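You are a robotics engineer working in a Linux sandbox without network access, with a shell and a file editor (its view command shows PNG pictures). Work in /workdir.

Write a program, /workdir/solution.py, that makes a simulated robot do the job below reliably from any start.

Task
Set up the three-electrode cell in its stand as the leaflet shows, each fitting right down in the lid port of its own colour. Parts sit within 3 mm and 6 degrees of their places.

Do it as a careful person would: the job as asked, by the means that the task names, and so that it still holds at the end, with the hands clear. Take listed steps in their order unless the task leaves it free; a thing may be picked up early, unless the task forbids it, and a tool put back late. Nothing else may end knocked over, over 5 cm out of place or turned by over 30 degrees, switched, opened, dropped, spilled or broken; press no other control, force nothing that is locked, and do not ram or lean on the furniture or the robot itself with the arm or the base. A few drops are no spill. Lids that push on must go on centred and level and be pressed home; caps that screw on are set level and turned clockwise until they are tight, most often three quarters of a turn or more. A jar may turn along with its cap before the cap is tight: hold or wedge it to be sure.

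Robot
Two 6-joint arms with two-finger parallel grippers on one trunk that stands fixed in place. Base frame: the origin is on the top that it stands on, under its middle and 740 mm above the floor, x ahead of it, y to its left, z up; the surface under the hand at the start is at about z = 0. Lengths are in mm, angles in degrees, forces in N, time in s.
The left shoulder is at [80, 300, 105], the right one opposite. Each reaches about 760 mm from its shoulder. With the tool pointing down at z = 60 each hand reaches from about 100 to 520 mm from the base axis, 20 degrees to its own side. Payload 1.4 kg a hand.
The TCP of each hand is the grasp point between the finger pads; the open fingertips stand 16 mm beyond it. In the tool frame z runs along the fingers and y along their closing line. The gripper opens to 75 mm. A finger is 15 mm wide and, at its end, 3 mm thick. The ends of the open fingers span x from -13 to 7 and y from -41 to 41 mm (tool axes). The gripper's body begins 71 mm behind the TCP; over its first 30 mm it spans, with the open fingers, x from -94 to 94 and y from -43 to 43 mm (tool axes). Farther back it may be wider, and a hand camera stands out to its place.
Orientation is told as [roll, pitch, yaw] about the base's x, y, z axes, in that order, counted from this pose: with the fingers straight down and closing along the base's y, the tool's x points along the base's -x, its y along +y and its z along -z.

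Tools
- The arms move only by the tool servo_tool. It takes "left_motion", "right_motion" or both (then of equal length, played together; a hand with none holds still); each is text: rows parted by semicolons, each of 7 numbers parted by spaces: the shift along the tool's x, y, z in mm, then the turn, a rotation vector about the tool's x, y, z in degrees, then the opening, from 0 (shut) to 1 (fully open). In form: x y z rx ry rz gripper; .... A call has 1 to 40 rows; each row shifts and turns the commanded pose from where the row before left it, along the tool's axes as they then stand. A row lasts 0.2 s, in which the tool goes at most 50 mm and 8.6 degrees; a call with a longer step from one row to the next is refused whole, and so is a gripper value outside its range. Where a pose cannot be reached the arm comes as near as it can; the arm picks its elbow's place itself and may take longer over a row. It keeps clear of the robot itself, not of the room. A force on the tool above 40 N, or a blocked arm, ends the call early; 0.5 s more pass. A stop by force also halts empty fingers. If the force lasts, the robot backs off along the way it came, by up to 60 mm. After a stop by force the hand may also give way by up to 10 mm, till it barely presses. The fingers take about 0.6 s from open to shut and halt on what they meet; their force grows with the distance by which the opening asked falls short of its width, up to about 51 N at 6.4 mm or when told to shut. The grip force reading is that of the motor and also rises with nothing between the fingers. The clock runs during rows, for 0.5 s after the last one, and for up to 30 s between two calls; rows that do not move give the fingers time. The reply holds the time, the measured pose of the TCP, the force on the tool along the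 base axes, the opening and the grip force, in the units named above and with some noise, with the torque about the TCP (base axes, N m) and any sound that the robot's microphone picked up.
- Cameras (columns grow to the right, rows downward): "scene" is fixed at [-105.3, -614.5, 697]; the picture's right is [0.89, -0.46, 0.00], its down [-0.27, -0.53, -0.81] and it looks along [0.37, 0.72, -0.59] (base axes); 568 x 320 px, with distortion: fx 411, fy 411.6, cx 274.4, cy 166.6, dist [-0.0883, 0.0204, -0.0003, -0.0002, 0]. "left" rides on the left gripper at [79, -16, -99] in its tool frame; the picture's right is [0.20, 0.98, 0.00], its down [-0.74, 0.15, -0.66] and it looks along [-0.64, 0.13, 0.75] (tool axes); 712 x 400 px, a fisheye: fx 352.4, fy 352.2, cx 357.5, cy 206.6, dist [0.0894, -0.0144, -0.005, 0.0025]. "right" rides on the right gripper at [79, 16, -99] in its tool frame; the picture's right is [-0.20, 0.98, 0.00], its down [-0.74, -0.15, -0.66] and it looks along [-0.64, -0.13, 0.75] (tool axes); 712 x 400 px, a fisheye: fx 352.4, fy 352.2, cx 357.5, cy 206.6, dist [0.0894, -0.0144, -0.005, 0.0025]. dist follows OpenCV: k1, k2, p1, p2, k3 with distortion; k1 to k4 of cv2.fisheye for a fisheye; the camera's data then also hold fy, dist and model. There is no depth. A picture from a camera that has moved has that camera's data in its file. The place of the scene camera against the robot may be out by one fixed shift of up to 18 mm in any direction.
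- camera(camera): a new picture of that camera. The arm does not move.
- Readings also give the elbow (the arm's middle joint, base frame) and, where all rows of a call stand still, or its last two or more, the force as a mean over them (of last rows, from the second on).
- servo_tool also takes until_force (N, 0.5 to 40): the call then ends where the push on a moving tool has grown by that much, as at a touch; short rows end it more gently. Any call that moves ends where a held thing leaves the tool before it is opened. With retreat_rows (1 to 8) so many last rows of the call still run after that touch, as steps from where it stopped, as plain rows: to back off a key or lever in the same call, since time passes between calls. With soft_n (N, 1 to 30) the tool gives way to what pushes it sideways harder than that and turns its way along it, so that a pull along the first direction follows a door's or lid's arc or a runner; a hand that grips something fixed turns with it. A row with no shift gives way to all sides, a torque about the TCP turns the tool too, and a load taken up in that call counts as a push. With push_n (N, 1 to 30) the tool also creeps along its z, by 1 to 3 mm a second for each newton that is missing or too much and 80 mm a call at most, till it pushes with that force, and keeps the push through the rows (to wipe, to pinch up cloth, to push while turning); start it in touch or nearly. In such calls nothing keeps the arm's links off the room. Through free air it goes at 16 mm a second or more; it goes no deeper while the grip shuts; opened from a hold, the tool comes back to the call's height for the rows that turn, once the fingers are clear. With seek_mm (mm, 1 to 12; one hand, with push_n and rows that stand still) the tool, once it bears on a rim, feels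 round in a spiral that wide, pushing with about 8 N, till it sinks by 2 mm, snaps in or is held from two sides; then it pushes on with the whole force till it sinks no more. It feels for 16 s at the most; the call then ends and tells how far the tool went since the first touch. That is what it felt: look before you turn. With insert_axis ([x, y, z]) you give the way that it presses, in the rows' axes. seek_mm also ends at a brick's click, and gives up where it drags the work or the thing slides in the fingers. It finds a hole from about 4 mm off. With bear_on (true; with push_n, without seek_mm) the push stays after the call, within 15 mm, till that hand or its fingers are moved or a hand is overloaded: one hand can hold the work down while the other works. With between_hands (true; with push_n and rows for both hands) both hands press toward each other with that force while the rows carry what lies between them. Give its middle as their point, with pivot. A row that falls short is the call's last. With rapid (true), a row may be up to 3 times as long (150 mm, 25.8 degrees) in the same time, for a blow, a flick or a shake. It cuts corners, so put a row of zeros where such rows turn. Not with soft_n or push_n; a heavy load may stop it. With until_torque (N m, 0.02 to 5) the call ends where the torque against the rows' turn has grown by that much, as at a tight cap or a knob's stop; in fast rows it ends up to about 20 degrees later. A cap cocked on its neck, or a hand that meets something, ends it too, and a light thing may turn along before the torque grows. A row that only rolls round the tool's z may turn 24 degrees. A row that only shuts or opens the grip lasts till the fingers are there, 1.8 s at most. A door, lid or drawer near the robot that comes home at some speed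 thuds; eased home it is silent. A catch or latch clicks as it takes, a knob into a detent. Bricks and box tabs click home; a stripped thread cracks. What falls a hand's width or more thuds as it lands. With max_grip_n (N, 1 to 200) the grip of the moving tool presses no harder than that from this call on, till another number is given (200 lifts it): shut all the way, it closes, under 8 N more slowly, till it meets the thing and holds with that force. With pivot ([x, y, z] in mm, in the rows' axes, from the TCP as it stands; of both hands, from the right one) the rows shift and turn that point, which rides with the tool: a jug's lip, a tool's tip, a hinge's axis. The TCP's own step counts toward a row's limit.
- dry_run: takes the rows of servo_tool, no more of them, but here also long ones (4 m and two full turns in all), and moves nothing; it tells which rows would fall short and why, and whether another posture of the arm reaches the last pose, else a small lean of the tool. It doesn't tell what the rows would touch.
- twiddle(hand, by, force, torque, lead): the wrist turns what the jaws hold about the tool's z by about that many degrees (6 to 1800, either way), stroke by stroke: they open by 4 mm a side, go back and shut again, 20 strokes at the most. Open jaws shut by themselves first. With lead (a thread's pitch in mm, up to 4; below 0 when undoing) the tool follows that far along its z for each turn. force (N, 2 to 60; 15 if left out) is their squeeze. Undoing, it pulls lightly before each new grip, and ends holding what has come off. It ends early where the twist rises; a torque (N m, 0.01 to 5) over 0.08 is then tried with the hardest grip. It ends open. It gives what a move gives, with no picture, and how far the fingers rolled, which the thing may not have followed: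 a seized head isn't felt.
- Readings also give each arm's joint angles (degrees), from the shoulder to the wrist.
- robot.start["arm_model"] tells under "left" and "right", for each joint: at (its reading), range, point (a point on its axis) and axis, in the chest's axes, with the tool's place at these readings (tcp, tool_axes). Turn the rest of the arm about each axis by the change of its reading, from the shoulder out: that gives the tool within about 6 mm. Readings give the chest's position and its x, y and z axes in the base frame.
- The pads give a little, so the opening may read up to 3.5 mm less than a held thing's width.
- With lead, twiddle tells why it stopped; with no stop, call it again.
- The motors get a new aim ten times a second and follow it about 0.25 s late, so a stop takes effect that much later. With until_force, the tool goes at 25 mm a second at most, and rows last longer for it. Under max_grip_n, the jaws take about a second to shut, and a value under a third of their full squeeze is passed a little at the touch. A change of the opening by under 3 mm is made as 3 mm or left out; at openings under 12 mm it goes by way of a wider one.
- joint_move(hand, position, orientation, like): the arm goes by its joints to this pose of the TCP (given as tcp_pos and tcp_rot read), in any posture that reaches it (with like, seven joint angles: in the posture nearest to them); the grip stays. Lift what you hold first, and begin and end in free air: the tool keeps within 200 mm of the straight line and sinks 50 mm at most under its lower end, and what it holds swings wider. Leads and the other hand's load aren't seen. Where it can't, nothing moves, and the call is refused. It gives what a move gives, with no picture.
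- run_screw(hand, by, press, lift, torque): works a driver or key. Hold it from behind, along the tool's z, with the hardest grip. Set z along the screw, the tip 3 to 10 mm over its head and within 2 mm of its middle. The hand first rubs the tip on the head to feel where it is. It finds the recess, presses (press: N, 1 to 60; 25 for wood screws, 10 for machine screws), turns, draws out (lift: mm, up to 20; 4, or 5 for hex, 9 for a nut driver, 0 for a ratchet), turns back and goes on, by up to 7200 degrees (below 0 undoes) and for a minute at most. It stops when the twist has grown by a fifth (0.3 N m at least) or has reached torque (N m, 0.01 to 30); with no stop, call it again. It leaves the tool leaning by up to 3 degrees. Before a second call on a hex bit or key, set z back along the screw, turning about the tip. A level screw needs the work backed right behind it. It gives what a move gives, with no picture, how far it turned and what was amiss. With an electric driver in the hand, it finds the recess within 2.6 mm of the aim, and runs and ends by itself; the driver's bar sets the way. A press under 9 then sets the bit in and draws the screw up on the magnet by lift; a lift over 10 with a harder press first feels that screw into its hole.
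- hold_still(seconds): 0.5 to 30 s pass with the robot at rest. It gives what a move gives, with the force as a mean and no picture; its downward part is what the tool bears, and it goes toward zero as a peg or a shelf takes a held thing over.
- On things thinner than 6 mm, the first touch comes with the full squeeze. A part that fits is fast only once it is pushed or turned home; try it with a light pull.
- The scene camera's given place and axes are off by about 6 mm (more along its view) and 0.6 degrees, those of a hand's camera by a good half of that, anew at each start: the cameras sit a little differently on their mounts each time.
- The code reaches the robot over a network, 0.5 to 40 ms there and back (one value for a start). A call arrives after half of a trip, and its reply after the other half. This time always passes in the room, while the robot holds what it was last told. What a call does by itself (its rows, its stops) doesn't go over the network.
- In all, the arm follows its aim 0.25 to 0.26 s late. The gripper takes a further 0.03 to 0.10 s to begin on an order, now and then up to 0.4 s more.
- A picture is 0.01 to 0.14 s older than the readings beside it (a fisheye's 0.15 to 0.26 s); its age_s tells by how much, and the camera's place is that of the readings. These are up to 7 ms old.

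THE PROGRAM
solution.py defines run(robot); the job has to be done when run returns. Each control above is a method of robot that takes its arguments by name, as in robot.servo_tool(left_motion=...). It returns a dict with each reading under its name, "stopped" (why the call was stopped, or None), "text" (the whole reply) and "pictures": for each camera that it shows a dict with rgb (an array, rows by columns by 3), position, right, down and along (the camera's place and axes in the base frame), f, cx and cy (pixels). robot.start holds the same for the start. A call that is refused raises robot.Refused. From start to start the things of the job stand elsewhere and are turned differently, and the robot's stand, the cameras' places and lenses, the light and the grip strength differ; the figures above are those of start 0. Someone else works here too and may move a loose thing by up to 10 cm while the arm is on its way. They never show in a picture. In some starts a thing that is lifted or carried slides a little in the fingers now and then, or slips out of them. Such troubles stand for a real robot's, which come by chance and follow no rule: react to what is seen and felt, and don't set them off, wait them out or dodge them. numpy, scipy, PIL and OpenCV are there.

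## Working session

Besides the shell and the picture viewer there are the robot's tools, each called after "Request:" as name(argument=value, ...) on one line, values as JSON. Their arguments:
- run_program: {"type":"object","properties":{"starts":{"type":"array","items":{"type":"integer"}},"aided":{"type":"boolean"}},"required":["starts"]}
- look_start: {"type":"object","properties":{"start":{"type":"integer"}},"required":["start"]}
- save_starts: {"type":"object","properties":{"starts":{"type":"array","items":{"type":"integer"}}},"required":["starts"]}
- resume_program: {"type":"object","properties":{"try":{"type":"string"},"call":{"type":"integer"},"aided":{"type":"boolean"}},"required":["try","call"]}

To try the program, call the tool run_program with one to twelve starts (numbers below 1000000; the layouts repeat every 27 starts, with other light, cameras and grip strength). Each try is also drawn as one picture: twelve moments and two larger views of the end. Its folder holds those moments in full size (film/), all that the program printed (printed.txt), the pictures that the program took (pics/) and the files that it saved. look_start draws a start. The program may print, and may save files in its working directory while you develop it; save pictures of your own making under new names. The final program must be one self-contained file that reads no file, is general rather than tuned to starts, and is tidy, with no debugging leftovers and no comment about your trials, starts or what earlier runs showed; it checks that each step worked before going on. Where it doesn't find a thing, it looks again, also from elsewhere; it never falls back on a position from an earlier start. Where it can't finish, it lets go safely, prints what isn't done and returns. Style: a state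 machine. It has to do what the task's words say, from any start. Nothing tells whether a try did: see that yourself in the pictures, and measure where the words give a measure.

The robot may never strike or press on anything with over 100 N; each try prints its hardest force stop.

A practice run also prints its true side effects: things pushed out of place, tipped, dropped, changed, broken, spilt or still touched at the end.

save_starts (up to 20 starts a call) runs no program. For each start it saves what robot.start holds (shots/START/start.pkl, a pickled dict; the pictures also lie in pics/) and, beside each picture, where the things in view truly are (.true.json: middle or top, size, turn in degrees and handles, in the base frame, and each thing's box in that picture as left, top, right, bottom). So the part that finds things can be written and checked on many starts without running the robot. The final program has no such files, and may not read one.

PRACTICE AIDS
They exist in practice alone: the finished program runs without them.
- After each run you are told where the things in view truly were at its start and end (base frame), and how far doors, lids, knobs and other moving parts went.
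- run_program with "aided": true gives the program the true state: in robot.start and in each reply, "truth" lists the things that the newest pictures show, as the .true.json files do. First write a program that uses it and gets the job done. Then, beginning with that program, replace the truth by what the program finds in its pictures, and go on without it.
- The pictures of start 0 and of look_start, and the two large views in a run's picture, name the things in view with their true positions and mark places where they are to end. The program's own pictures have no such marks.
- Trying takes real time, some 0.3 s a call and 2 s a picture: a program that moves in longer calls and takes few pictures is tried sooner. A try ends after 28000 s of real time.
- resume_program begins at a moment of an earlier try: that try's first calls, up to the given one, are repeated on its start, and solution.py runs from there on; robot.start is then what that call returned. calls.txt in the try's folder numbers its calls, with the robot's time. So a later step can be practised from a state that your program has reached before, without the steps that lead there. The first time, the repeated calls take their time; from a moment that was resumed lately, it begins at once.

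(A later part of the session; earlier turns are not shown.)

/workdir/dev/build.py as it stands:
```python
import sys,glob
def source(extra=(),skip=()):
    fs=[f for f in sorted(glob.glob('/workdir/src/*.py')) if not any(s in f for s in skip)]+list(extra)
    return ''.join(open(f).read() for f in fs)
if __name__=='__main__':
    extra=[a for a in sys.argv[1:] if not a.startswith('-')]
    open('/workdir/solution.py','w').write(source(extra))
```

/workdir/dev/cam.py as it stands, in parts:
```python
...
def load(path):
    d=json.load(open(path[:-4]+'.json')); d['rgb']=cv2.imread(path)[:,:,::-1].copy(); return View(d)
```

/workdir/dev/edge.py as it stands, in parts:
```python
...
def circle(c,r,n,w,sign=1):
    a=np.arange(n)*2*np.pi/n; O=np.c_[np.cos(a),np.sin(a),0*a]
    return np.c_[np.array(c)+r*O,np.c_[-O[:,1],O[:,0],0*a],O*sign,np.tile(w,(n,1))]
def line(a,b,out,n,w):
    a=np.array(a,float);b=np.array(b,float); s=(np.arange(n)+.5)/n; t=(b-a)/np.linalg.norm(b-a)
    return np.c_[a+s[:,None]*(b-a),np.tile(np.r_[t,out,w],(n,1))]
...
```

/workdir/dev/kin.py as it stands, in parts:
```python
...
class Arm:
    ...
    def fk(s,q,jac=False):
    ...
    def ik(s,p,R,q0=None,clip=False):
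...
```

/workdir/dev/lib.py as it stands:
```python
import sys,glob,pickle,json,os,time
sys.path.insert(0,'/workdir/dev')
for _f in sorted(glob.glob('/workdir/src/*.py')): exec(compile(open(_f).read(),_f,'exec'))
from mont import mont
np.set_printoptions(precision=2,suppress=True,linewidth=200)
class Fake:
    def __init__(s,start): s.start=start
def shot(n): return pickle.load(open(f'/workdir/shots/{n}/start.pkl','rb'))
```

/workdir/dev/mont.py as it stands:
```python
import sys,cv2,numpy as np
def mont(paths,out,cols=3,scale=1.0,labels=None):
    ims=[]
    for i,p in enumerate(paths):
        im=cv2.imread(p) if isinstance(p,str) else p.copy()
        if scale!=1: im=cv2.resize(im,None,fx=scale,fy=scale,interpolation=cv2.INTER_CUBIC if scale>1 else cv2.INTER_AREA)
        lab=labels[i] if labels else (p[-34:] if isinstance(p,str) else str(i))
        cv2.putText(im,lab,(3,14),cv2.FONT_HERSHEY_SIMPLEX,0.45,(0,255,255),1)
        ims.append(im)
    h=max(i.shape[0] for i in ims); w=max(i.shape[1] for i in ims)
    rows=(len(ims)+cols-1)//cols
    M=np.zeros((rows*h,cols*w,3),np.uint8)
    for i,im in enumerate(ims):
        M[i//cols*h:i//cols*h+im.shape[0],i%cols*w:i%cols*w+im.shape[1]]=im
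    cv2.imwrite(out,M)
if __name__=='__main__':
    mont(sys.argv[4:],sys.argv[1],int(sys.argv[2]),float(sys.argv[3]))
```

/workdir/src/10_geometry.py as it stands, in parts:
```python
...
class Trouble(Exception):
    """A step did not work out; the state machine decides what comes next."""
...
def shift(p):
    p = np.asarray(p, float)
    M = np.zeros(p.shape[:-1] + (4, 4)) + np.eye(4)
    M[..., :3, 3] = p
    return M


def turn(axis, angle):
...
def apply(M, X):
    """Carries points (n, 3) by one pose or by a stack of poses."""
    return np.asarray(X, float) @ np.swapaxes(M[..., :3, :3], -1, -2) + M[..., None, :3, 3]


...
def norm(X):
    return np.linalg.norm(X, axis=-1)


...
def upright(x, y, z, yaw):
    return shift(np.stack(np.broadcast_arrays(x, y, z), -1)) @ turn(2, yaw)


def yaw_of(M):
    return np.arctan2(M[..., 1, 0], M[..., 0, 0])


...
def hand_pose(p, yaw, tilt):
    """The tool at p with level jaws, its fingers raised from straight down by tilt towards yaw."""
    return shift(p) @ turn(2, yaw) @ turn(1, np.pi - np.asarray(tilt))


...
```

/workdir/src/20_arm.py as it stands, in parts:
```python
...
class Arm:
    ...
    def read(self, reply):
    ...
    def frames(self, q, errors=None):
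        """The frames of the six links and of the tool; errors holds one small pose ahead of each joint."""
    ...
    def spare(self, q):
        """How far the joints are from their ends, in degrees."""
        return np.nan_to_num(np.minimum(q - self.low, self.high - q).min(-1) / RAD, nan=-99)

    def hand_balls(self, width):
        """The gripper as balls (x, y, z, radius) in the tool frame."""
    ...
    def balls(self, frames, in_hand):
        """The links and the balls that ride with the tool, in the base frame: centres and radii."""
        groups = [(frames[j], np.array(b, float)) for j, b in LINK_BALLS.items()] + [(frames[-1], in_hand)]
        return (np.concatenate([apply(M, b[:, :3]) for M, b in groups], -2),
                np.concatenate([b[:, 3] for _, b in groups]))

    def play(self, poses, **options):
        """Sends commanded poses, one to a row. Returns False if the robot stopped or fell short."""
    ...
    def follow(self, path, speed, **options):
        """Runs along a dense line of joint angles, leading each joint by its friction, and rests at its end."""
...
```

```bash
cd /workdir; cat > src/30_room.py <<'E'


# ---------------------------------------------------------------- keeping clear

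POLE = np.array([[0, 0, 35, 58]] + [[-0.15 * z, 0, z, 52] for z in range(90, 560, 50)], float)


class Room:
    """What one arm must keep clear of: blocks that stand on the table, the camera pole and the other arm.

    A block is (x, y, yaw, half length, half width, rounding, top).
    """

    def __init__(self, arm, blocks, others, in_hand, errors=None):
        self.arm, self.in_hand, self.errors = arm, in_hand, errors
        self.blocks = np.array(blocks, float).reshape(-1, 7)
        self.others = np.vstack([POLE, others])

    def gaps(self, centres):
        """The distance of points from the nearest block or from the table."""
        gap = centres[..., 2].copy()
        for x, y, yaw, a, b, r, top in self.blocks:
            u, v = centres[..., 0] - x, centres[..., 1] - y
            c, s = np.cos(yaw), np.sin(yaw)
            side = np.hypot(np.maximum(np.abs(u * c + v * s) - a, 0), np.maximum(np.abs(v * c - u * s) - b, 0)) - r
            above = centres[..., 2] - top
            gap = np.minimum(gap, np.where((side > 0) & (above > 0), np.hypot(side, above), np.maximum(side, above)))
        return gap

    def clearance(self, q):
        """The least gap around the arm for each row of joint angles."""
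        if len(q) > 1500:
            return np.concatenate([self.clearance(q[k:k + 1500]) for k in range(0, len(q), 1500)])
        centres, radii = self.arm.balls(self.arm.frames(q, self.errors), self.in_hand)
        foot, upper = len(LINK_BALLS[0]), len(LINK_BALLS[0]) + len(LINK_BALLS[1])
        hand = len(radii) - len(self.in_hand)
        gap = (self.gaps(centres[:, foot:]) - radii[foot:]).min(1)
        apart = distances(centres[:, foot:], self.others[:, :3]) - radii[foot:, None] - self.others[:, 3]
        own = distances(centres[:, hand:], centres[:, :upper]) - radii[hand:, None] - radii[:upper]
        return np.minimum(gap, np.minimum(apart.min((1, 2)) - 10, own.min((1, 2)) + 5))

    def passable(self, a, b, margin):
        """Which of the straight lines in joint space from a to b are free."""
        a, b = np.broadcast_arrays(a, b)
        free = np.ones(len(a), bool)
        steps = int(np.abs(b - a).max(initial=0) / (2 * RAD)) + 2
        for part in (np.array([0.5]), np.linspace(0.1, 0.9, 6), np.linspace(0, 1, steps)):
            k = np.flatnonzero(free)
            if len(k):
                q = a[k, None] + part[:, None] * (b[k] - a[k])[:, None]
                free[k] = self.clearance(q.reshape(-1, 6)).reshape(len(k), -1).min(1) > margin
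        return free

    def route(self, start, goal, level=None):
        """A dense free line of joint angles. With level, a tool pose, the tool keeps that pose's lean on the way."""
        margin = min(20, self.clearance(np.array([start, goal])).min() - 1.5)
        corners = [start, goal] if self.passable(start[None], goal[None], margin)[0] else self.detour(start, goal, margin, level)
        return np.concatenate([np.linspace(a, b, int(np.abs(b - a).max() / RAD) + 2)[1:] for a, b in zip(corners, corners[1:])])

    def detour(self, start, goal, margin, level):
        arm, n = self.arm, 600
        ends = np.array([start, goal])
        if level is None:
            stops = ends[RNG.integers(0, 2, n)] + RNG.normal(0, 1, (n, 6)) * RNG.uniform(5, 35, (n, 1)) * RAD
        else:
            T = arm.fk(start + RNG.choice([0, 0, 0.3, 0.5, 0.7, 1, 1], (n, 1)) * (goal - start))
            places = T[:, :3, 3] + RNG.normal(0, 1, (n, 3)) * RNG.uniform(10, 90, (n, 1)) + [0, 0, 30]
            stops = arm.ik(shift(places) @ turn(2, yaw_of(T) - yaw_of(level) + RNG.normal(0, 0.15, n)) @ shift(-level[:3, 3]) @ level)
        stops = stops[arm.spare(stops) > 2]
        stops = stops[self.clearance(stops) > margin]
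        stops = stops[np.argsort(effort(stops - start) + effort(stops - goal))[:160]]
        leave, reach = self.passable(start[None], stops, margin), self.passable(stops, goal[None], margin)
        if (leave & reach).any():
            return [start, stops[np.argmax(leave & reach)], goal]
        a, b = (g.ravel() for g in np.meshgrid(np.flatnonzero(leave), np.flatnonzero(reach)))
        best = np.argsort(effort(stops[a] - start) + effort(stops[a] - stops[b]) + effort(stops[b] - goal))[:600]
        a, b = stops[a[best]], stops[b[best]]
        free = self.passable(a, b, margin)
        if not free.any():
            raise Trouble("no free way for the %s arm" % arm.side)
        return [start, a[np.argmax(free)], b[np.argmax(free)], goal]


def distances(A, B):
    square = (A * A).sum(-1)[..., :, None] + (B * B).sum(-1)[..., None, :] - 2 * A @ np.swapaxes(B, -1, -2)
    return np.sqrt(np.maximum(square, 0))


def effort(change):
    return norm(change * [1, 1, 1, 0.6, 0.5, 0.3])
E
cat > src/40_view.py <<'E'


# ---------------------------------------------------------------- pictures

class Lens:
    """The fisheye of a hand camera."""

    def __init__(self, picture):
        self.f = np.array([picture["f"], picture.get("fy", picture["f"])])
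        self.c = np.array([picture["cx"], picture["cy"]])
        self.k = np.array(picture["dist"])
        self.size = np.array(picture["rgb"].shape[1::-1])

    def pixel(self, X):
        r = np.hypot(X[..., 0], X[..., 1]) + 1e-9
        t = np.minimum(np.arctan2(r, X[..., 2]), 1.5)
        t2, k = t * t, self.k
        return X[..., :2] * (t * (1 + t2 * (k[0] + t2 * (k[1] + t2 * (k[2] + t2 * k[3])))) / r)[..., None] * self.f + self.c

    def ray(self, uv):
        m = (np.asarray(uv, float) - self.c) / self.f
        d = t = norm(m)[..., None] + 1e-12
        for _ in range(12):
            t2, k = t * t, self.k
            t = d / (1 + t2 * (k[0] + t2 * (k[1] + t2 * (k[2] + t2 * k[3]))))
        return np.concatenate([m / d * np.sin(t), np.cos(t)], -1)

    def holds(self, uv, border=3):
        return ((uv > border) & (uv < self.size - 1 - border)).all(-1)
E
cat > dev/x_collect.py <<'E'

import pickle
def truth_blocks(T):
    B=[]
    for n,t in T.items():
        x,y,z=t['centre']; s=t['size']; yaw=t['yaw']*RAD
        if n=='leaflet':
            for k in range(5):
                c=apply(upright(x,y,0,yaw),[[0,-96+k*33+(192-k*33)/2,0]])[0]
                B.append((c[0],c[1],yaw,210,(192-k*33)/2,0,53*(k+1)))
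        elif n=='electrode holder': B+= [(x,y,yaw,115,35,0,8),(x,y,yaw,105,13,0,78)]
        elif n=='cell stand': B+=[(x,y,yaw,70,55,0,16),(x,y,0,0,0,37,35)]
        else: B.append((x,y,0,0,0,max(s[:2])/2,t['foot_top_z'][1]))
    return B
def run(robot):
    T={t['name']:t for t in robot.start['truth']}
    A={s:Arm(robot,s) for s in ('left','right')}; log=[]; errs=[]
    lens={s:Lens(robot.start['pictures'][s]) for s in A}
    def room(s):
        o=A['left' if s=='right' else 'right']; c,r=o.balls(o.frames(o.q),o.hand_balls(o.width))
        return Room(A[s],truth_blocks(T),np.c_[c,r],A[s].hand_balls(A[s].width))
    def pic(s,tag):
        r=robot.camera(camera=s); log.append(dict(side=s,pic=r['pictures'][s],reply=A[s].reply,tag=tag,aim=A[s].aim,sag=A[s].sag.copy()))
        for t in r['truth']: T[t['name']]=t
    def home(a,az): return a.ik(hand_pose(a.base+[200*np.cos(az),200*np.sin(az),215],az,20*RAD))
    for s,a in A.items():
        pic(s,'start'); a.opening=0
        q=a.ik(hand_pose(a.base+[300*np.cos(a.q[0]),300*np.sin(a.q[0]),215],a.q[0],20*RAD))
        a.follow(np.linspace(a.q,q,20),150); a.follow(np.linspace(a.q,home(a,a.q[0]),20),150)
        for az in (0,-60*a.mirror*RAD): a.follow(np.linspace(a.q,home(a,az),20),150); pic(s,'survey')
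    for s,a in A.items():
        o=A['left' if s=='right' else 'right']; o.follow(np.linspace(o.q,home(o,-80*o.mirror*RAD),20),200)
        near=norm(np.array(T['cell stand']['centre'])-a.base)<400
        for name,n,dist,elev in PLAN(near):
            if name not in T: continue
            R=room(s); c=np.array(T[name]['centre'],float)+[0,0,40*(name=='electrode holder')]
            q=RNG.uniform(a.low+4*RAD,a.high-4*RAD,(150000,6)); q[:,0]=RNG.uniform(-100,100,len(q))*RAD
            F=a.fk(q); C=F@a.mount; X=apply(inv(C),c[None])[:,0]; uv=lens[s].pixel(X); d=norm(X); el=np.arcsin((C[:,2,3]-c[2])/d)/RAD
            ok=lens[s].holds(uv,70)&((uv[:,1]<150)|(np.abs(uv[:,0]-340)>170))&(d>dist[0])&(d<dist[1])&(el>elev)&(F[:,0,3]>40)&(F[:,0,3]<480)&(np.abs(a.ik(F)-q).max(1)<1e-3)
            q=q[ok]; q=q[R.clearance(q)>30]
            if len(q)<n: print('few',s,name,len(q)); continue
            pick=[q[0]]
            for _ in range(n-1): pick.append(q[np.argmax(distances(q*[1,1,1,1,1,.5],np.array(pick)*[1,1,1,1,1,.5]).min(1))])
            while pick:
                g=pick.pop(int(np.argmin([effort(p-a.q) for p in pick])))
                try: path=R.route(a.q,g)
                except Trouble as e: print(e); continue
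                if not a.follow(path,220): print('stop',a.reply['text'][-400:])
                e=[norm(a.fk(g)[:3,3]-a.tcp[:3,3])]
                if len(pick)%3==0:
                    for _ in range(4): a.follow(g[None],100); e.append(norm(a.fk(g)[:3,3]-a.tcp[:3,3]))
                    errs.append(e)
                pic(s,name)
        a.follow(room(s).route(a.q,home(a,0)),200)
        print(s,np.round(a.drag/RAD,2),np.round(a.sag/RAD,2))
    print(np.round(np.median(errs,0),2),np.round(np.percentile(errs,90,0),2))
    pickle.dump((robot.start,log,T),open('log.pkl','wb'))
def PLAN(near):
    return [('cell stand',36,(130,420),20),('cell lid',7,(100,200),15),('glass cell',7,(120,250),15),('electrode holder',14,(130,260),5)] if near else [('cell stand',20,(150,520),20),('electrode holder',6,(130,300),5)]
E
python3 - <<'E'
import json
print([t for t in json.load(open('/workdir/shots/0/pics/000_scene.true.json'))['things'] if t['name'] in('leaflet','working electrode')])
E
python3 dev/build.py dev/x_collect.py
```

```text
[{'name': 'working electrode', 'centre': [139.0, -51.0, 87.0], 'size': [12.0, 12.0, 142.0], 'yaw': -93.0, 'tilt': 0, 'foot_top_z': [16.0, 158.0], 'box': [246, 205, 253, 255]}, {'name': 'leaflet', 'centre': [536.0, 200.0, 133.0], 'size': [420.0, 193.0, 265.0], 'yaw': -90.0, 'tilt': 0, 'foot_top_z': [0.0, 265.0], 'box': [276, 51, 418, 185]}]
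```

Request:
run_program(starts=[2,13,18,20], aided=true)

```text
start 2: the program crashed; ended at 684 s after 292 calls; force stops 0; side effects: none; picture: runs/009_start2/film.png
truly, at the start (base frame, mm): cell stand middle [230.0, 159.0, 18.0], turned 130.0 degrees; glass cell middle [234.0, 329.0, 35.0], turned -68.0 degrees; cell lid middle [366.0, 405.0, 10.0], turned -14.0 degrees; port stopper middle [143.0, -88.0, 77.0], turned -71.0 degrees; gas tube middle [169.0, -164.0, 66.0], turned -71.0 degrees; counter electrode middle [117.0, -13.0, 73.0], turned -71.0 degrees; reference electrode middle [156.0, -126.0, 80.0], turned -71.0 degrees; working electrode middle [130.0, -51.0, 87.0], turned -71.0 degrees; cap middle [610.0, -310.0, 129.0], turned -80.0 degrees; lab bottle middle [610.0, -310.0, 68.0], turned -80.0 degrees; leaflet middle [560.0, 115.0, 133.0], turned -96.0 degrees; conical flask middle [610.0, -430.0, 73.0], turned -90.0 degrees; electrode holder middle [143.0, -88.0, 39.0], turned -71.0 degrees; box of nitrile gloves middle [610.0, 650.0, 33.0], turned -86.0 degrees
truly, at the end (base frame, mm): cell stand middle [230.0, 159.0, 18.0], turned 130.0 degrees; glass cell middle [234.0, 329.0, 35.0], turned -68.0 degrees; cell lid middle [366.0, 405.0, 10.0], turned -14.0 degrees; port stopper middle [143.0, -88.0, 77.0], turned -71.0 degrees; gas tube middle [169.0, -164.0, 66.0], turned -71.0 degrees; counter electrode middle [117.0, -13.0, 73.0], turned -71.0 degrees; reference electrode middle [156.0, -126.0, 80.0], turned -71.0 degrees; working electrode middle [130.0, -51.0, 87.0], turned -71.0 degrees; leaflet middle [560.0, 115.0, 133.0], turned -96.0 degrees
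left [0.55 0.57 0.91 0.78 0.74 0.55] [-0.21 -0.13 -0.34  0.27  0.2  -0.39]
  r = _umath_linalg.det(a, signature=signature)
Traceback (most recent call last):
  File "solution.py", line 441, in run
    for _ in range(4): a.follow(g[None],100); e.append(norm(a.fk(g)[:3,3]-a.tcp[:3,3]))
                       ~~~~~~~~^^^^^^^^^^^^^
  File "solution.py", line 235, in follow
    rows = [self.paced(self.commands(push), speed)]
            ~~~~~~~~~~^^^^^^^^^^^^^^^^^^^^^^^^^^^^
  File "solution.py", line 208, in paced
    steps = unsmall(inv(poses[:-1]) @ poses[1:])
  File "solution.py", line 50, in unsmall
    w = Rotation.from_matrix(M[..., :3, :3].reshape(-1, 3, 3)).as_rotvec()
        ~~~~~~~~~~~~~~~~~~~~^^^^^^^^^^^^^^^^^^^^^^^^^^^^^^^^^^
  File "scipy/spatial/transform/_rotation.pyx", line 1159, in scipy.spatial.transform._rotation.Rotation.from_matrix
numpy.linalg.LinAlgError: SVD did not converge

start 13: the program ran to its end; ended at 638 s after 290 calls; force stops 0; side effects: none; picture: runs/009_start13/film.png
truly, at the start (base frame, mm): cell stand middle [134.0, 118.0, 18.0], turned 85.0 degrees; glass cell middle [261.0, 232.0, 35.0], turned 68.0 degrees; cell lid middle [353.0, 397.0, 10.0], turned -122.0 degrees; port stopper middle [257.0, -119.0, 77.0], turned -111.0 degrees; gas tube middle [229.0, -194.0, 66.0], turned -111.0 degrees; counter electrode middle [286.0, -45.0, 73.0], turned -111.0 degrees; reference electrode middle [243.0, -157.0, 80.0], turned -111.0 degrees; working electrode middle [272.0, -82.0, 87.0], turned -111.0 degrees; electrode holder middle [257.0, -119.0, 39.0], turned -111.0 degrees; leaflet middle [580.0, 96.0, 133.0], turned -108.0 degrees; lab bottle middle [660.0, -360.0, 68.0], turned -80.0 degrees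; conical flask middle [660.0, -480.0, 73.0], turned -90.0 degrees; box of nitrile gloves middle [660.0, 600.0, 33.0], turned -86.0 degrees
truly, at the end (base frame, mm): cell stand middle [134.0, 118.0, 18.0], turned 85.0 degrees; glass cell middle [261.0, 232.0, 35.0], turned 68.0 degrees; cell lid middle [353.0, 397.0, 10.0], turned -122.0 degrees; port stopper middle [373.0, -103.0, 77.0], turned -112.0 degrees; gas tube middle [335.0, -174.0, 66.0], turned -117.0 degrees; counter electrode middle [410.0, -33.0, 73.0], turned -110.0 degrees; reference electrode middle [354.0, -138.0, 80.0], turned -118.0 degrees; working electrode middle [392.0, -67.0, 87.0], turned -119.0 degrees; electrode holder middle [373.0, -103.0, 39.0], turned -118.0 degrees; lab bottle middle [660.0, -360.0, 68.0], turned -80.0 degrees
ht_joint angles: [-80.0, -19.9, 0.0, 99.8, 80.2, 90.1, -0.6]
right_elbow: [47.8, -231.0, 353.0]
left joints allow a turn about the tool's z of: [60.0, 0.0]
chest position: [0.1, -0.0, 104.9]
chest axes: [[1.0, 0.0, 0.0], [0.0, 1.0, 0.0], [0.0, 0.0, 1.0]]
stop  -19.9, -79.4]
right_contact_force: [0.0, 0.8, -0.1]
right_wrist_torque: [-0.01, 0.01, -0.02]
right_gripper_width: 0.0
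right_grasp_force: 45.6
right_joint angles: [-80.0, -19.9, 0.0, 99.8, 80.2, 90.1, -0.6]
right_elbow: [47.8, -231.0, 353.0]
left joints allow a turn about the tool's z of: [60.0, 0.0]
chest position: [0.1, -0.0, 104.9]
chest axes: [[1.0, 0.0, 0.0], [0.0, 1.0, 0.0], [0.0, 0.0, 1.0]]
stop 3, -19.9, -79.4]
right_contact_force: [0.0, 0.2, 0.1]
right_wrist_torque: [0.04, 0.01, -0.01]
right_gripper_width: 0.0
right_grasp_force: 45.4
right_joint angles: [-80.1, -19.9, 0.0, 99.8, 80.2, 90.1, -0.6]
right_elbow: [47.8, -231.0, 353.0]
left joints allow a turn about the tool's z of: [60.0, 0.0]
chest position: [0.1, -0.0, 104.9]
chest axes: [[1.0, 0.0, 0.0], [0.0, 1.0, 0.0], [0.0, 0.0, 1.0]]
stop , -19.9, -79.4]
right_contact_force: [-0.6, 0.1, -0.2]
right_wrist_torque: [-0.01, 0.0, 0.01]
right_gripper_width: 0.0
right_grasp_force: 46.7
right_joint angles: [-80.0, -19.9, 0.0, 99.8, 80.2, 90.1, -0.6]
right_elbow: [47.8, -231.0, 353.0]
left joints allow a turn about the tool's z of: [50.0, 0.0]
chest position: [0.1, -0.0, 104.9]
chest axes: [[1.0, 0.0, 0.0], [0.0, 1.0, 0.0], [0.0, 0.0, 1.0]]
stop  -19.9, -79.4]
right_contact_force: [-0.2, -0.7, 0.6]
right_wrist_torque: [0.0, -0.02, -0.04]
right_gripper_width: 0.0
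right_grasp_force: 45.2
right_joint angles: [-80.0, -19.9, 0.0, 99.8, 80.2, 90.1, -0.6]
right_elbow: [47.8, -231.0, 353.0]
left joints allow a turn about the tool's z of: [50.0, 0.0]
chest position: [0.1, -0.0, 104.9]
chest axes: [[1.0, 0.0, 0.0], [0.0, 1.0, 0.0], [0.0, 0.0, 1.0]]
stop -19.9, -79.4]
right_contact_force: [0.4, 0.4, -0.4]
right_wrist_torque: [-0.02, 0.02, -0.04]
right_gripper_width: 0.0
right_grasp_force: 45.7
right_joint angles: [-80.1, -19.9, 0.0, 99.8, 80.2, 90.1, -0.6]
right_elbow: [47.8, -231.0, 353.0]
left joints allow a turn about the tool's z of: [210.0, 0.0]
chest position: [0.1, -0.0, 104.9]
chest axes: [[1.0, 0.0, 0.0], [0.0, 1.0, 0.0], [0.0, 0.0, 1.0]]
left [0.88 1.35 0.43 1.37 1.52 1.  ] [ 5.44 -2.88  2.09 -0.71  3.36 -3.32]
right [0.44 0.87 0.55 0.53 0.78 0.65] [ 0.45  0.35  0.29 -0.11  0.05  0.37]
[3.71 3.04 2.32 1.91 2.08] [330.18 324.05 322.67 321.86 321.02]

start 18: the program ran to its end; ended at 732 s after 306 calls; force stops 0; side effects: none; picture: runs/009_start18/film.png
truly, at the start (base frame, mm): cell stand middle [234.0, -291.0, 18.0], turned 174.0 degrees; glass cell middle [341.0, -166.0, 35.0], turned -8.0 degrees; cell lid middle [229.0, -108.0, 10.0], turned 123.0 degrees; gas tube middle [223.0, -613.0, 66.0], turned -111.0 degrees; counter electrode middle [280.0, -464.0, 73.0], turned -111.0 degrees; reference electrode middle [237.0, -576.0, 80.0], turned -111.0 degrees; working electrode middle [266.0, -501.0, 87.0], turned -111.0 degrees; leaflet middle [569.0, -203.0, 133.0], turned -72.0 degrees; box of nitrile gloves middle [660.0, 200.0, 33.0], turned -86.0 degrees; electrode holder middle [251.0, -538.0, 39.0], turned -111.0 degrees
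truly, at the end (base frame, mm): cell stand middle [294.0, -326.0, 18.0], turned 173.0 degrees; glass cell middle [341.0, -166.0, 35.0], turned -8.0 degrees; cell lid middle [229.0, -108.0, 10.0], turned 123.0 degrees; port stopper middle [251.0, -538.0, 77.0], turned -111.0 degrees; gas tube middle [223.0, -613.0, 66.0], turned -111.0 degrees; counter electrode middle [280.0, -464.0, 73.0], turned -111.0 degrees; reference electrode middle [237.0, -576.0, 80.0], turned -111.0 degrees; working electrode middle [266.0, -501.0, 87.0], turned -111.0 degrees; electrode holder middle [251.0, -538.0, 39.0], turned -111.0 degrees; leaflet middle [569.0, -203.0, 133.0], turned -72.0 degrees
few left electrode holder 1
left [0.35 0.36 0.63 0.84 0.63 0.41] [-0.23  0.64 -0.87 -0.11 -0.12  0.01]
right [0.46 0.41 0.76 0.55 0.9  0.6 ] [ 0.27 -0.4   0.16 -0.06  0.23  0.75]
[3.18 1.49 1.2  0.93 0.79] [6.88 3.28 2.68 2.28 3.26]

start 20: the program ran to its end; ended at 715 s after 327 calls; force stops 0; side effects: none; picture: runs/009_start20/film.png
truly, at the start (base frame, mm): cell stand middle [256.0, 186.0, 18.0], turned -44.0 degrees; glass cell middle [346.0, 370.0, 35.0], turned -42.0 degrees; cell lid middle [201.0, 390.0, 10.0], turned 143.0 degrees; port stopper middle [276.0, -178.0, 77.0], turned -54.0 degrees; gas tube middle [323.0, -243.0, 66.0], turned -54.0 degrees; counter electrode middle [230.0, -113.0, 73.0], turned -54.0 degrees; reference electrode middle [300.0, -211.0, 80.0], turned -54.0 degrees; working electrode middle [253.0, -146.0, 87.0], turned -54.0 degrees; leaflet middle [565.0, 210.0, 133.0], turned -94.0 degrees; electrode holder middle [276.0, -178.0, 39.0], turned -54.0 degrees; cap middle [660.0, -360.0, 129.0], turned -80.0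 degrees; lab bottle middle [660.0, -360.0, 68.0], turned -80.0 degrees; conical flask middle [660.0, -480.0, 73.0], turned -90.0 degrees; box of nitrile gloves middle [660.0, 600.0, 33.0], turned -86.0 degrees
truly, at the end (base frame, mm): cell stand middle [256.0, 186.0, 18.0], turned -44.0 degrees; glass cell middle [346.0, 370.0, 35.0], turned -42.0 degrees; cell lid middle [194.0, 329.0, 10.0], turned 149.0 degrees; port stopper middle [276.0, -178.0, 77.0], turned -54.0 degrees; gas tube middle [323.0, -243.0, 66.0], turned -54.0 degrees; counter electrode middle [230.0, -113.0, 73.0], turned -54.0 degrees; reference electrode middle [300.0, -211.0, 80.0], turned -54.0 degrees; working electrode middle [253.0, -146.0, 87.0], turned -54.0 degrees; electrode holder middle [276.0, -178.0, 39.0], turned -54.0 degrees; cap middle [660.0, -360.0, 129.0], turned -80.0 degrees; lab bottle middle [660.0, -360.0, 68.0], turned -80.0 degrees
left [0.5  0.64 0.2  0.32 0.66 0.39] [ 0.02  0.23  0.68  0.28 -0.03 -0.02]
right [0.52 0.68 0.64 0.56 0.74 0.47] [ 0.27 -0.13  0.    0.03  0.04  0.15]
[3.47 2.19 1.56 1.24 1.24] [9.07 6.98 4.32 3.   3.71]
```

```bash
cd /workdir; grep -v '^right_\|^chest\|^left_' runs/009_start13/printed.txt | cut -c1-200 | head -20; head -c 1500 runs/009_start13/calls.txt; python3 - <<'E'
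import sys; sys.path.insert(0,'dev')
from lib import *
start,log,T=pickle.load(open('runs/009_start13/log.pkl','rb'))
A={s:Arm(Fake(start),s) for s in ('left','right')}
for e in log[:50]:
    a=A[e['side']]; a.read(e['reply']); t=[l for l in e['reply']['text'].split('\n') if ':' not in l[:24] and 'allow' not in l]
    print(e['side'][0],e['tag'][:6],(a.q/RAD).round(),(a.ik(e['aim'])-a.q-e['sag'])/RAD,e['reply']['stopped'],t)
E
```

```text
stop  -19.8, -79.4]
left joints allow a turn about the tool's z of: [40.0, -20.0]
stop 19.8, -79.4]
left joints allow a turn about the tool's z of: [40.0, -20.0]
stop 19.8, -79.4]
left joints allow a turn about the tool's z of: [40.0, -20.0]
stop -19.8, -79.4]
left joints allow a turn about the tool's z of: [40.0, -10.0]
stop 19.8, -79.4]
left joints allow a turn about the tool's z of: [40.0, -10.0]
stop  -19.8, -79.4]
left joints allow a turn about the tool's z of: [40.0, -10.0]
stop -19.8, -79.4]
left joints allow a turn about the tool's z of: [10.0, -20.0]
stop  -19.8, -79.4]
left joints allow a turn about the tool's z of: [40.0, -20.0]
stop -19.8, -79.4]
left joints allow a turn about the tool's z of: [40.0, -20.0]
stop  -19.8, -79.4]
left joints allow a turn about the tool's z of: [10.0, -10.0]
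1 0.1 s camera
2 2.6 s servo_tool
3 5.1 s servo_tool
4 6.7 s servo_tool
5 6.7 s camera
6 10.0 s servo_tool
7 10.0 s camera
8 10.0 s camera
9 12.6 s servo_tool
10 15.1 s servo_tool
11 16.6 s servo_tool
12 16.6 s camera
13 20.1 s servo_tool
14 20.1 s camera
15 22.4 s servo_tool
16 28.4 s servo_tool
17 28.4 s camera
18 31.9 s servo_tool
19 31.9 s camera
20 36.1 s servo_tool
21 37.6 s servo_tool
22 39.1 s servo_tool
23 40.7 s servo_tool
24 42.2 s servo_tool
25 42.2 s camera
26 45.5 s servo_tool
27 45.5 s camera
28 48.5 s servo_tool
29 48.5 s camera
30 51.8 s servo_tool
31 53.4 s servo_tool
32 54.9 s servo_tool
33 56.4 s servo_tool
34 57.9 s servo_tool
35 57.9 s camera
36 61.0 s servo_tool
37 61.0 s camera
38 64.3 s servo_tool
39 64.3 s camera
40 67.5 s servo_tool
41 69.0 s servo_tool
42 70.5 s servo_tool
43 72.1 s servo_tool
44 73.6 s servo_tool
45 73.6 s camera
46 84.3 s servo_tool
47 84.3 s camera
48 87.3 s servo_tool
49 87.3 s camera
50 94.4 s servo_tool
51 96.0 s servo_tool
52 97.5 s servo_tool
53 99.0 s servo_tool
54 100.5 s servo_tool
55 100.6 s camera
56 109.6 s servo_tool
57 109.6 s camera
58 113.6 s servo_tool
59 113.6 s camera
60 117.5 s servo_tool
61 119.1 s servo_tool
62 120.6 s servo_tool
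63 122.1 s servo_tool
64 123.7 s servo_tool
65 123.7 s camera
66 131.2 s servo_tool
67 131.2 s camera
68 135.6 s servo_tool
69 135.6 s camera
70 138.7 s servo_tool
71 140.2 s servo_tool
72 141.8 s servo_tool
73 143.3 s servo_tool
74 144.8 s servo_tool
75 144.8 s camera
76 148.2 s sel start [-1. 25. 78. 77.  1. -1.] [0. 0. 0. 0. 0. 0.] None []
l survey [ -0. -20. 100.  80.  -0.  -0.] [ 0.04 -0.28  0.04  0.04  0.02  0.06] None []
l survey [ 60. -20. 100.  80.   0.   1.] [ 0.   -0.01 -0.   -0.01 -0.29 -0.52] None []
r start [ 0. 26. 74. 82. -1.  1.] [0. 0. 0. 0. 0. 0.] None []
r survey [  0. -20. 100.  80.   0.  -0.] [-0.02 -0.14  0.04  0.07 -0.07  0.05] None []
r survey [-60. -20. 100.  80.   0.   1.] [ 0.01  0.03  0.03  0.   -0.04 -0.06] None []
l cell s [ 39. -25. 120.  83.  35. 110.] [-0.12  0.01  0.   -0.03  0.14 -0.  ] None []
l cell s [ 11.  -8. 122.  81.   6.  37.] [-0.02  0.01 -0.01  0.13 -0.05 -0.04] None []
l cell s [  5. -26. 103.  82.  61. -48.] [ 0.04 -0.06 -0.07  0.12 -0.05 -0.05] None []
l cell s [ -3.   8.  99.  62.  38. -99.] [ 0.01  0.03  0.03 -0.02 -0.06 -0.  ] None []
l cell s [-17.  26. 118.  46.  72. -79.] [ 0.01  0.01 -0.03  0.    0.09  0.  ] None []
l cell s [-14. -16. 136.  43.  44. -51.] [ 0.    0.02  0.15  0.03  0.16 -0.06] None []
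l cell s [  7. -28. 155.  61.  82. -31.] [ 0.02  0.96 -0.07  1.04  0.02  2.09] None []
l cell s [  35.  -41.  160.   42.   70. -101.] [-0.02 -0.06  0.04 -0.14 -0.03 -0.14] None []
l cell s [ 39. -55. 139.  75.  46. -56.] [ 0.26  0.15 -0.04  0.03  0.24  0.29] None []
l cell s [ 19. -56. 145.  48.  29.  96.] [0.06 0.   0.01 0.03 0.09 0.03] None []
l cell s [-15. -46. 146.  57.  -6.  50.] [-0.06 -0.03 -0.05  0.01 -0.07 -0.08] None []
l cell s [-47. -41. 144.  32.  30. 111.] [0.03 0.08 0.09 0.04 0.08 0.12] None []
l cell s [-58. -53. 146.  42.  33. -21.] [ 0.03  0.03  0.06 -0.03 -0.01 -0.03] None []
l cell s [-55. -28. 146.  29.  12. -94.] [-0.01 -0.01 -0.01  0.04 -0.01  0.01] None []
l cell s [-57. -27. 128.  82. -16. -33.] [-0.08  0.01  0.01  0.02  0.    0.05] None []
l cell s [-80. -28. 146.  48. -52.  39.] [-0.01  0.01 -0.02 -0.04  0.   -0.02] None []
l cell s [-93. -37. 143.  54.  -3. 108.] [ 0.    0.01 -0.02  0.03  0.01  0.03] None []
l cell s [-95. -40. 116.  57. -48. 112.] [ 0.08 -0.1   0.19  0.1   0.    0.1 ] None []
l cell s [-76.  -4. 104.  71.   6. 113.] [ 0.01  0.02  0.01  0.01  0.01 -0.04] None []
l cell s [-71.   4. 120.  51. -18.  42.] [-0.01  0.01 -0.    0.03 -0.01  0.02] None []
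l cell s [-50.   7. 102.  80.  40.   1.] [ 0.01 -0.08 -0.16 -0.06 -0.02  0.  ] None []
l cell s [-16.   8. 102.  60.  31. 108.] [-0.    0.03 -0.    0.04  0.01  0.03] None []
l cell s [-40. -45. 107.  73.   3.  78.] [ 0.12 -0.01 -0.    0.01  0.01 -0.02] None []
l cell s [-61. -70. 149.  50. -23.  61.] [-0.31  0.09 -0.07  0.06 -0.37 -0.21] None []
l cell s [-87. -63. 157.  27.  -8. -24.] [-0.04  0.   -0.01  0.06 -0.05 -0.01] None []
l cell s [ -95.  -76.  153.   47.  -50. -111.] [-0.02  0.03 -0.07  0.05 -0.1  -0.13] None []
l cell s [109. -42. 122. 159.  16.  75.] [4.53 4.42 1.53 2.46 3.09 3.42] None []
l cell s [106. -38. 115. 152.  20.  74.] [ 0. -0.  0.  0. -0.  0.] None ['left hand out of reach, approached as far as the arm can: row 3 (row 3: joint 4 at its end (1 is at the shoulder); short by 14.0 mm and 4.0 degrees)']
l cell s [111. -37. 115. 152.  17.  75.] [ 0. -0.  0.  0. -0.  0.] None ['left hand out of reach, approached as far as the arm can: row 1 (row 1: joint 4 at its end (1 is at the shoulder); short by 11.0 mm and 2.0 degrees)']
l cell s [107. -38. 116. 153.  21.  77.] [-0. -0. -0.  0.  0. -0.] None ['left hand out of reach, approached as far as the arm can: row 1 (row 1: joint 4 at its end (1 is at the shoulder); short by 4.0 mm and 1.0 degrees)']
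l cell s [109. -39. 117. 152.  21.  77.] [-0. -0. -0. -0.  0. -0.] None ['left hand out of reach, approached as far as the arm can: row 1 (row 1: joint 4 at its end (1 is at the shoulder); short by 8.0 mm and 2.0 degrees)']
l cell s [116. -39. 117. 151.  17.  75.] [-0.  0. -0. -0.  0. -0.] None ['left hand out of reach, approached as far as the arm can: row 1 (row 1: joint 4 at its end (1 is at the shoulder); short by 9.0 mm and 2.0 degrees)']
l cell s [106. -42. 117. 153.  21.  80.] [-180.    -12.87   -1.36  -65.95  -34.8  -180.  ] None ['left hand out of reach, approached as far as the arm can: row 1 (row 1: joint 4, 6 at its end (1 is at the shoulder); short by 6.0 mm and 1.0 degrees)']
l cell s [115. -41. 116. 152.  18.  78.] [-180.    -12.29   -1.31  -62.08  -27.88 -180.  ] None ['left hand out of reach, approached as far as the arm can: row 1 (row 1: joint 4 at its end (1 is at the shoulder); short by 8.0 mm and 2.0 degrees)']
l cell s [117. -41. 116. 151.  15.  78.] [-180.    -13.14   -1.39  -60.52  -23.48 -180.  ] None ['left hand out of reach, approached as far as the arm can: row 1 (row 1: joint 4 at its end (1 is at the shoulder); short by 9.0 mm and 2.0 degrees)']
l cell s [119. -41. 118. 148.  12.  77.] [-0. -0. -0. -0.  0. -0.] None ['left hand out of reach, approached as far as the arm can: row 2 (row 2: joint 4, 6 at its end (1 is at the shoulder); short by 5.0 mm and 4.0 degrees)']
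l cell l [114. -40. 120. 147.  15.  74.] [ 0. -0. -0.  0. -0.  0.] None ['left hand out of reach, approached as far as the arm can: row 1 (row 1: joint 4, 6 at its end (1 is at the shoulder); short by 5.0 mm and 0.0 degrees)']
l cell l [117. -40. 120. 146.  15.  74.] [ 0.  0. -0.  0. -0.  0.] None ['left hand out of reach, approached as far as the arm can: row 1 (row 1: joint 4, 6 at its end (1 is at the shoulder); short by 11.0 mm and 2.0 degrees)']
l glass  [121. -37. 125. 141.  17.  70.] [-0.  0. -0. -0.  0. -0.] None ['left hand out of reach, approached as far as the arm can: row 1 (row 1: joint 4, 6 at its end (1 is at the shoulder); short by 4.0 mm and 1.0 degrees)']
l electr [122. -37. 125. 141.  17.  69.] [-0.  0. -0.  0.  0. -0.] None ['left hand out of reach, approached as far as the arm can: row 1 (row 1: joint 4, 6 at its end (1 is at the shoulder); short by 11.0 mm and 3.0 degrees)']
l electr [120. -39. 126. 140.  15.  71.] [-0. -0. -0.  0.  0. -0.] None ['left hand out of reach, approached as far as the arm can: row 1 (row 1: joint 6 at its end (1 is at the shoulder); short by 5.0 mm and 1.0 degrees)']
l electr [123. -39. 126. 139.  14.  70.] [-0.  0. -0.  0.  0. -0.] None ['left hand out of reach, approached as far as the arm can: row 2 (row 2: joint 4, 6 at its end (1 is at the shoulder); short by 23.0 mm and 6.0 degrees)']
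l electr [124. -39. 126. 140.  13.  71.] [-0. -0. -0. -0.  0. -0.] None ['left hand out of reach, approached as far as the arm can: row 1 (row 1: joint 4 at its end (1 is at the shoulder); short by 11.0 mm and 2.0 degrees)']
l electr [ -29.  -63.  123.   81.    5. -117.] [180.    22.11   2.2   71.31  -2.44 180.  ] None ['left hand out of reach, approached as far as the arm can: row 1 (row 1: joint 6 at its end (1 is at the shoulder); short by 5.0 mm and 2.0 degrees)']
```

```bash
cd /workdir; cat > dev/x_fric.py <<'E'

import pickle
def run(robot):
    a=Arm(robot,'left'); log=[]
    q0=a.ik(hand_pose(a.base+[300,0,215],0,35*RAD)); a.follow(np.linspace(a.q,q0,20),150)
    q0=a.ik(hand_pose(a.base+[240,-100,215],-0.3,35*RAD)); a.follow(np.linspace(a.q,q0,20),150)
    def cmd(c,n,tag):
        a.play(np.array([a.fk(c)]*n)); log.append((tag,c.copy(),n,a.reply['time'],a.q.copy(),a.reply['left_joint angles']))
    def wait(t,c):
        a.read(robot.hold_still(seconds=t)); log.append(('wait',c.copy(),0,a.reply['time'],a.q.copy(),a.reply['left_joint angles']))
    S=np.array([1,1,-1,1,1,1.])
    for s in (1,-1):
        cmd(q0-s*S*2*RAD,3,'pre'); cmd(q0,1,'step')
        for t in (0.5,0.5,1,2,4,8,16): wait(t,q0)
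    for k in list(range(0,15))+list(range(15,-15,-1))+list(range(-15,1)):
        cmd(q0+S*k*0.15*RAD,2,'ramp')
    for k in range(60):
        cmd(q0+RNG.normal(0,0.9,6).clip(-1.8,1.8)*RAD,int(RNG.integers(1,6)),'rand')
    pickle.dump((q0,log),open('log.pkl','wb'))
E
python3 dev/build.py dev/x_fric.py
```

```text
(no output)
```

Request:
run_program(starts=[18,20], aided=true)

```text
start 18: the program ran to its end; ended at 206 s after 141 calls; force stops 0; side effects: none; picture: runs/010_start18/film.png
truly, at the start (base frame, mm): cell stand middle [234.0, -291.0, 18.0], turned 174.0 degrees; glass cell middle [341.0, -166.0, 35.0], turned -8.0 degrees; cell lid middle [229.0, -108.0, 10.0], turned 123.0 degrees; gas tube middle [223.0, -613.0, 66.0], turned -111.0 degrees; counter electrode middle [280.0, -464.0, 73.0], turned -111.0 degrees; reference electrode middle [237.0, -576.0, 80.0], turned -111.0 degrees; working electrode middle [266.0, -501.0, 87.0], turned -111.0 degrees; leaflet middle [569.0, -203.0, 133.0], turned -72.0 degrees; box of nitrile gloves middle [660.0, 200.0, 33.0], turned -86.0 degrees; electrode holder middle [251.0, -538.0, 39.0], turned -111.0 degrees
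truly, at the end (base frame, mm): cell stand middle [234.0, -291.0, 18.0], turned 174.0 degrees; glass cell middle [341.0, -166.0, 35.0], turned -8.0 degrees; cell lid middle [229.0, -108.0, 10.0], turned 123.0 degrees; gas tube middle [223.0, -613.0, 66.0], turned -111.0 degrees; counter electrode middle [280.0, -464.0, 73.0], turned -111.0 degrees; reference electrode middle [237.0, -576.0, 80.0], turned -111.0 degrees; working electrode middle [266.0, -501.0, 87.0], turned -111.0 degrees; leaflet middle [569.0, -203.0, 133.0], turned -72.0 degrees; electrode holder middle [251.0, -538.0, 39.0], turned -111.0 degrees; box of nitrile gloves middle [660.0, 200.0, 33.0], turned -86.0 degrees

start 20: the program ran to its end; ended at 205 s after 141 calls; force stops 0; side effects: none; picture: runs/010_start20/film.png
truly, at the start (base frame, mm): cell stand middle [256.0, 186.0, 18.0], turned -44.0 degrees; glass cell middle [346.0, 370.0, 35.0], turned -42.0 degrees; cell lid middle [201.0, 390.0, 10.0], turned 143.0 degrees; port stopper middle [276.0, -178.0, 77.0], turned -54.0 degrees; gas tube middle [323.0, -243.0, 66.0], turned -54.0 degrees; counter electrode middle [230.0, -113.0, 73.0], turned -54.0 degrees; reference electrode middle [300.0, -211.0, 80.0], turned -54.0 degrees; working electrode middle [253.0, -146.0, 87.0], turned -54.0 degrees; leaflet middle [565.0, 210.0, 133.0], turned -94.0 degrees; electrode holder middle [276.0, -178.0, 39.0], turned -54.0 degrees; cap middle [660.0, -360.0, 129.0], turned -80.0 degrees; lab bottle middle [660.0, -360.0, 68.0], turned -80.0 degrees; conical flask middle [660.0, -480.0, 73.0], turned -90.0 degrees; box of nitrile gloves middle [660.0, 600.0, 33.0], turned -86.0 degrees
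truly, at the end (base frame, mm): cell stand middle [256.0, 186.0, 18.0], turned -44.0 degrees; glass cell middle [346.0, 370.0, 35.0], turned -42.0 degrees; cell lid middle [201.0, 390.0, 10.0], turned 143.0 degrees; port stopper middle [276.0, -178.0, 77.0], turned -54.0 degrees; gas tube middle [323.0, -243.0, 66.0], turned -54.0 degrees; counter electrode middle [230.0, -113.0, 73.0], turned -54.0 degrees; reference electrode middle [300.0, -211.0, 80.0], turned -54.0 degrees; working electrode middle [253.0, -146.0, 87.0], turned -54.0 degrees; electrode holder middle [276.0, -178.0, 39.0], turned -54.0 degrees; cap middle [660.0, -360.0, 129.0], turned -80.0 degrees; lab bottle middle [660.0, -360.0, 68.0], turned -80.0 degrees; leaflet middle [565.0, 210.0, 133.0], turned -94.0 degrees; conical flask middle [660.0, -480.0, 73.0], turned -90.0 degrees
```

```bash
cd /workdir; cat > dev/plot.py <<'E'
import numpy as np,cv2
def plot(series,w=620,h=330,title='',dots=True):
    im=np.full((h,w,3),255,np.uint8); X=np.concatenate([s[0] for s in series]); Y=np.concatenate([s[1] for s in series])
    x0,x1,y0,y1=np.nanmin(X),np.nanmax(X),np.nanmin(Y),np.nanmax(Y)
    f=lambda x,y:(int(40+(x-x0)/(x1-x0+1e-9)*(w-50)),int(h-20-(y-y0)/(y1-y0+1e-9)*(h-40)))
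    for v in np.linspace(y0,y1,5): cv2.line(im,f(x0,v),f(x1,v),(220,220,220)); cv2.putText(im,'%.2f'%v,(0,f(x0,v)[1]),0,0.35,(0,0,0))
    for v in np.linspace(x0,x1,5): cv2.putText(im,'%.2f'%v,(f(v,y0)[0]-25,h-5),0,0.35,(0,0,0))
    C=[(0,0,220),(220,0,0),(0,150,0),(0,150,220),(180,0,180),(0,0,0),(150,150,0)]
    for k,s in enumerate(series):
        P=[f(x,y) for x,y in zip(s[0],s[1])]
        if len(s)<3: cv2.polylines(im,[np.array(P)],False,C[k%7],1,cv2.LINE_AA)
        for p in P: cv2.circle(im,p,2,C[k%7],-1)
    cv2.putText(im,title,(200,14),0,0.45,(0,0,0)); return im
E
python3 - <<'E'
import sys; sys.path.insert(0,'dev')
from lib import *; from plot import plot
ims=[]
for run in ('010_start18','010_start20'):
    q0,log=pickle.load(open(f'runs/{run}/log.pkl','rb'))
    for e in log[:18]: print(e[0],e[2],e[3],(e[1]-e[4])/RAD)
    for tag in ('ramp','rand'):
        L=[e for e in log if e[0]==tag]; c=(np.array([e[1] for e in L])-q0)/RAD; q=(np.array([e[4] for e in L])-q0)/RAD
        if tag=='ramp': ims.append(plot([(c[:,j],q[:,j]) for j in range(3)],title=run)); ims.append(plot([(c[:,j],q[:,j]) for j in range(3,6)]))
        else: ims.append(plot([(c[1:,j]-q[:-1,j],q[1:,j]-q[:-1,j],0) for j in range(6)]))
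mont(ims,'/tmp/m1.png',3)
E
```

```text
pre 3 6.4 [-0.27 -0.68  0.48 -0.45 -0.64 -0.31]
step 1 7.2 [ 0.61  0.58 -1.54  1.18  0.76  0.89]
wait 0 8.2 [ 0.6   0.59 -1.53  1.08  0.57  0.64]
wait 0 9.2 [ 0.6   0.59 -1.5   1.06  0.57  0.64]
wait 0 10.7 [ 0.62  0.55 -1.43  1.01  0.64  0.73]
wait 0 13.2 [ 0.51  0.51 -1.36  1.    0.48  0.64]
wait 0 17.7 [ 0.47  0.58 -1.3   0.98  0.47  0.6 ]
wait 0 26.2 [ 0.45  0.51 -1.11  0.95  0.52  0.66]
wait 0 42.7 [ 0.4   0.45 -0.9   0.91  0.51  0.61]
pre 3 43.8 [ 0.49  0.75 -1.37  1.04  0.44  0.76]
step 1 44.7 [-0.18 -0.84  0.64 -0.86 -0.54 -0.42]
wait 0 45.7 [-0.19 -0.57  0.5  -0.59 -0.55 -0.37]
wait 0 46.7 [-0.18 -0.54  0.46 -0.57 -0.55 -0.36]
wait 0 48.2 [-0.18 -0.53  0.43 -0.55 -0.55 -0.36]
wait 0 50.7 [-0.17 -0.5   0.37 -0.52 -0.54 -0.35]
wait 0 55.2 [-0.26 -0.55  0.39 -0.58 -0.6  -0.42]
wait 0 63.7 [-0.23 -0.49  0.25 -0.52 -0.58 -0.4 ]
wait 0 80.2 [-0.2  -0.47  0.16 -0.55 -0.57 -0.36]
pre 3 6.4 [-0.49 -0.43  0.58 -0.88 -0.72 -0.4 ]
step 1 7.1 [ 0.5   0.47 -1.24  0.79  0.78  0.81]
wait 0 8.1 [ 0.5   0.5  -1.19  0.73  0.6   0.56]
wait 0 9.1 [ 0.46  0.48 -1.13  0.69  0.58  0.53]
wait 0 10.6 [ 0.32  0.48 -1.11  0.69  0.4   0.41]
wait 0 13.1 [ 0.35  0.53 -1.11  0.73  0.48  0.51]
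wait 0 17.6 [ 0.36  0.43 -0.98  0.7   0.49  0.52]
wait 0 26.1 [ 0.27  0.39 -0.78  0.64  0.51  0.52]
wait 0 42.6 [ 0.2   0.35 -0.58  0.59  0.48  0.46]
pre 3 43.8 [ 0.48  0.82 -1.31  0.9   0.67  0.49]
step 1 44.5 [-0.74 -0.48  0.54 -0.98 -0.99 -0.81]
wait 0 45.5 [-0.55 -0.36  0.51 -0.89 -0.75 -0.5 ]
wait 0 46.5 [-0.55 -0.36  0.51 -0.89 -0.75 -0.5 ]
wait 0 48.0 [-0.43 -0.35  0.49 -0.89 -0.58 -0.4 ]
wait 0 50.5 [-0.45 -0.31  0.41 -0.85 -0.65 -0.49]
wait 0 55.0 [-0.42 -0.42  0.47 -0.9  -0.64 -0.46]
wait 0 63.5 [-0.33 -0.36  0.34 -0.83 -0.59 -0.39]
wait 0 80.0 [-0.24 -0.23  0.17 -0.79 -0.6  -0.4 ]
```

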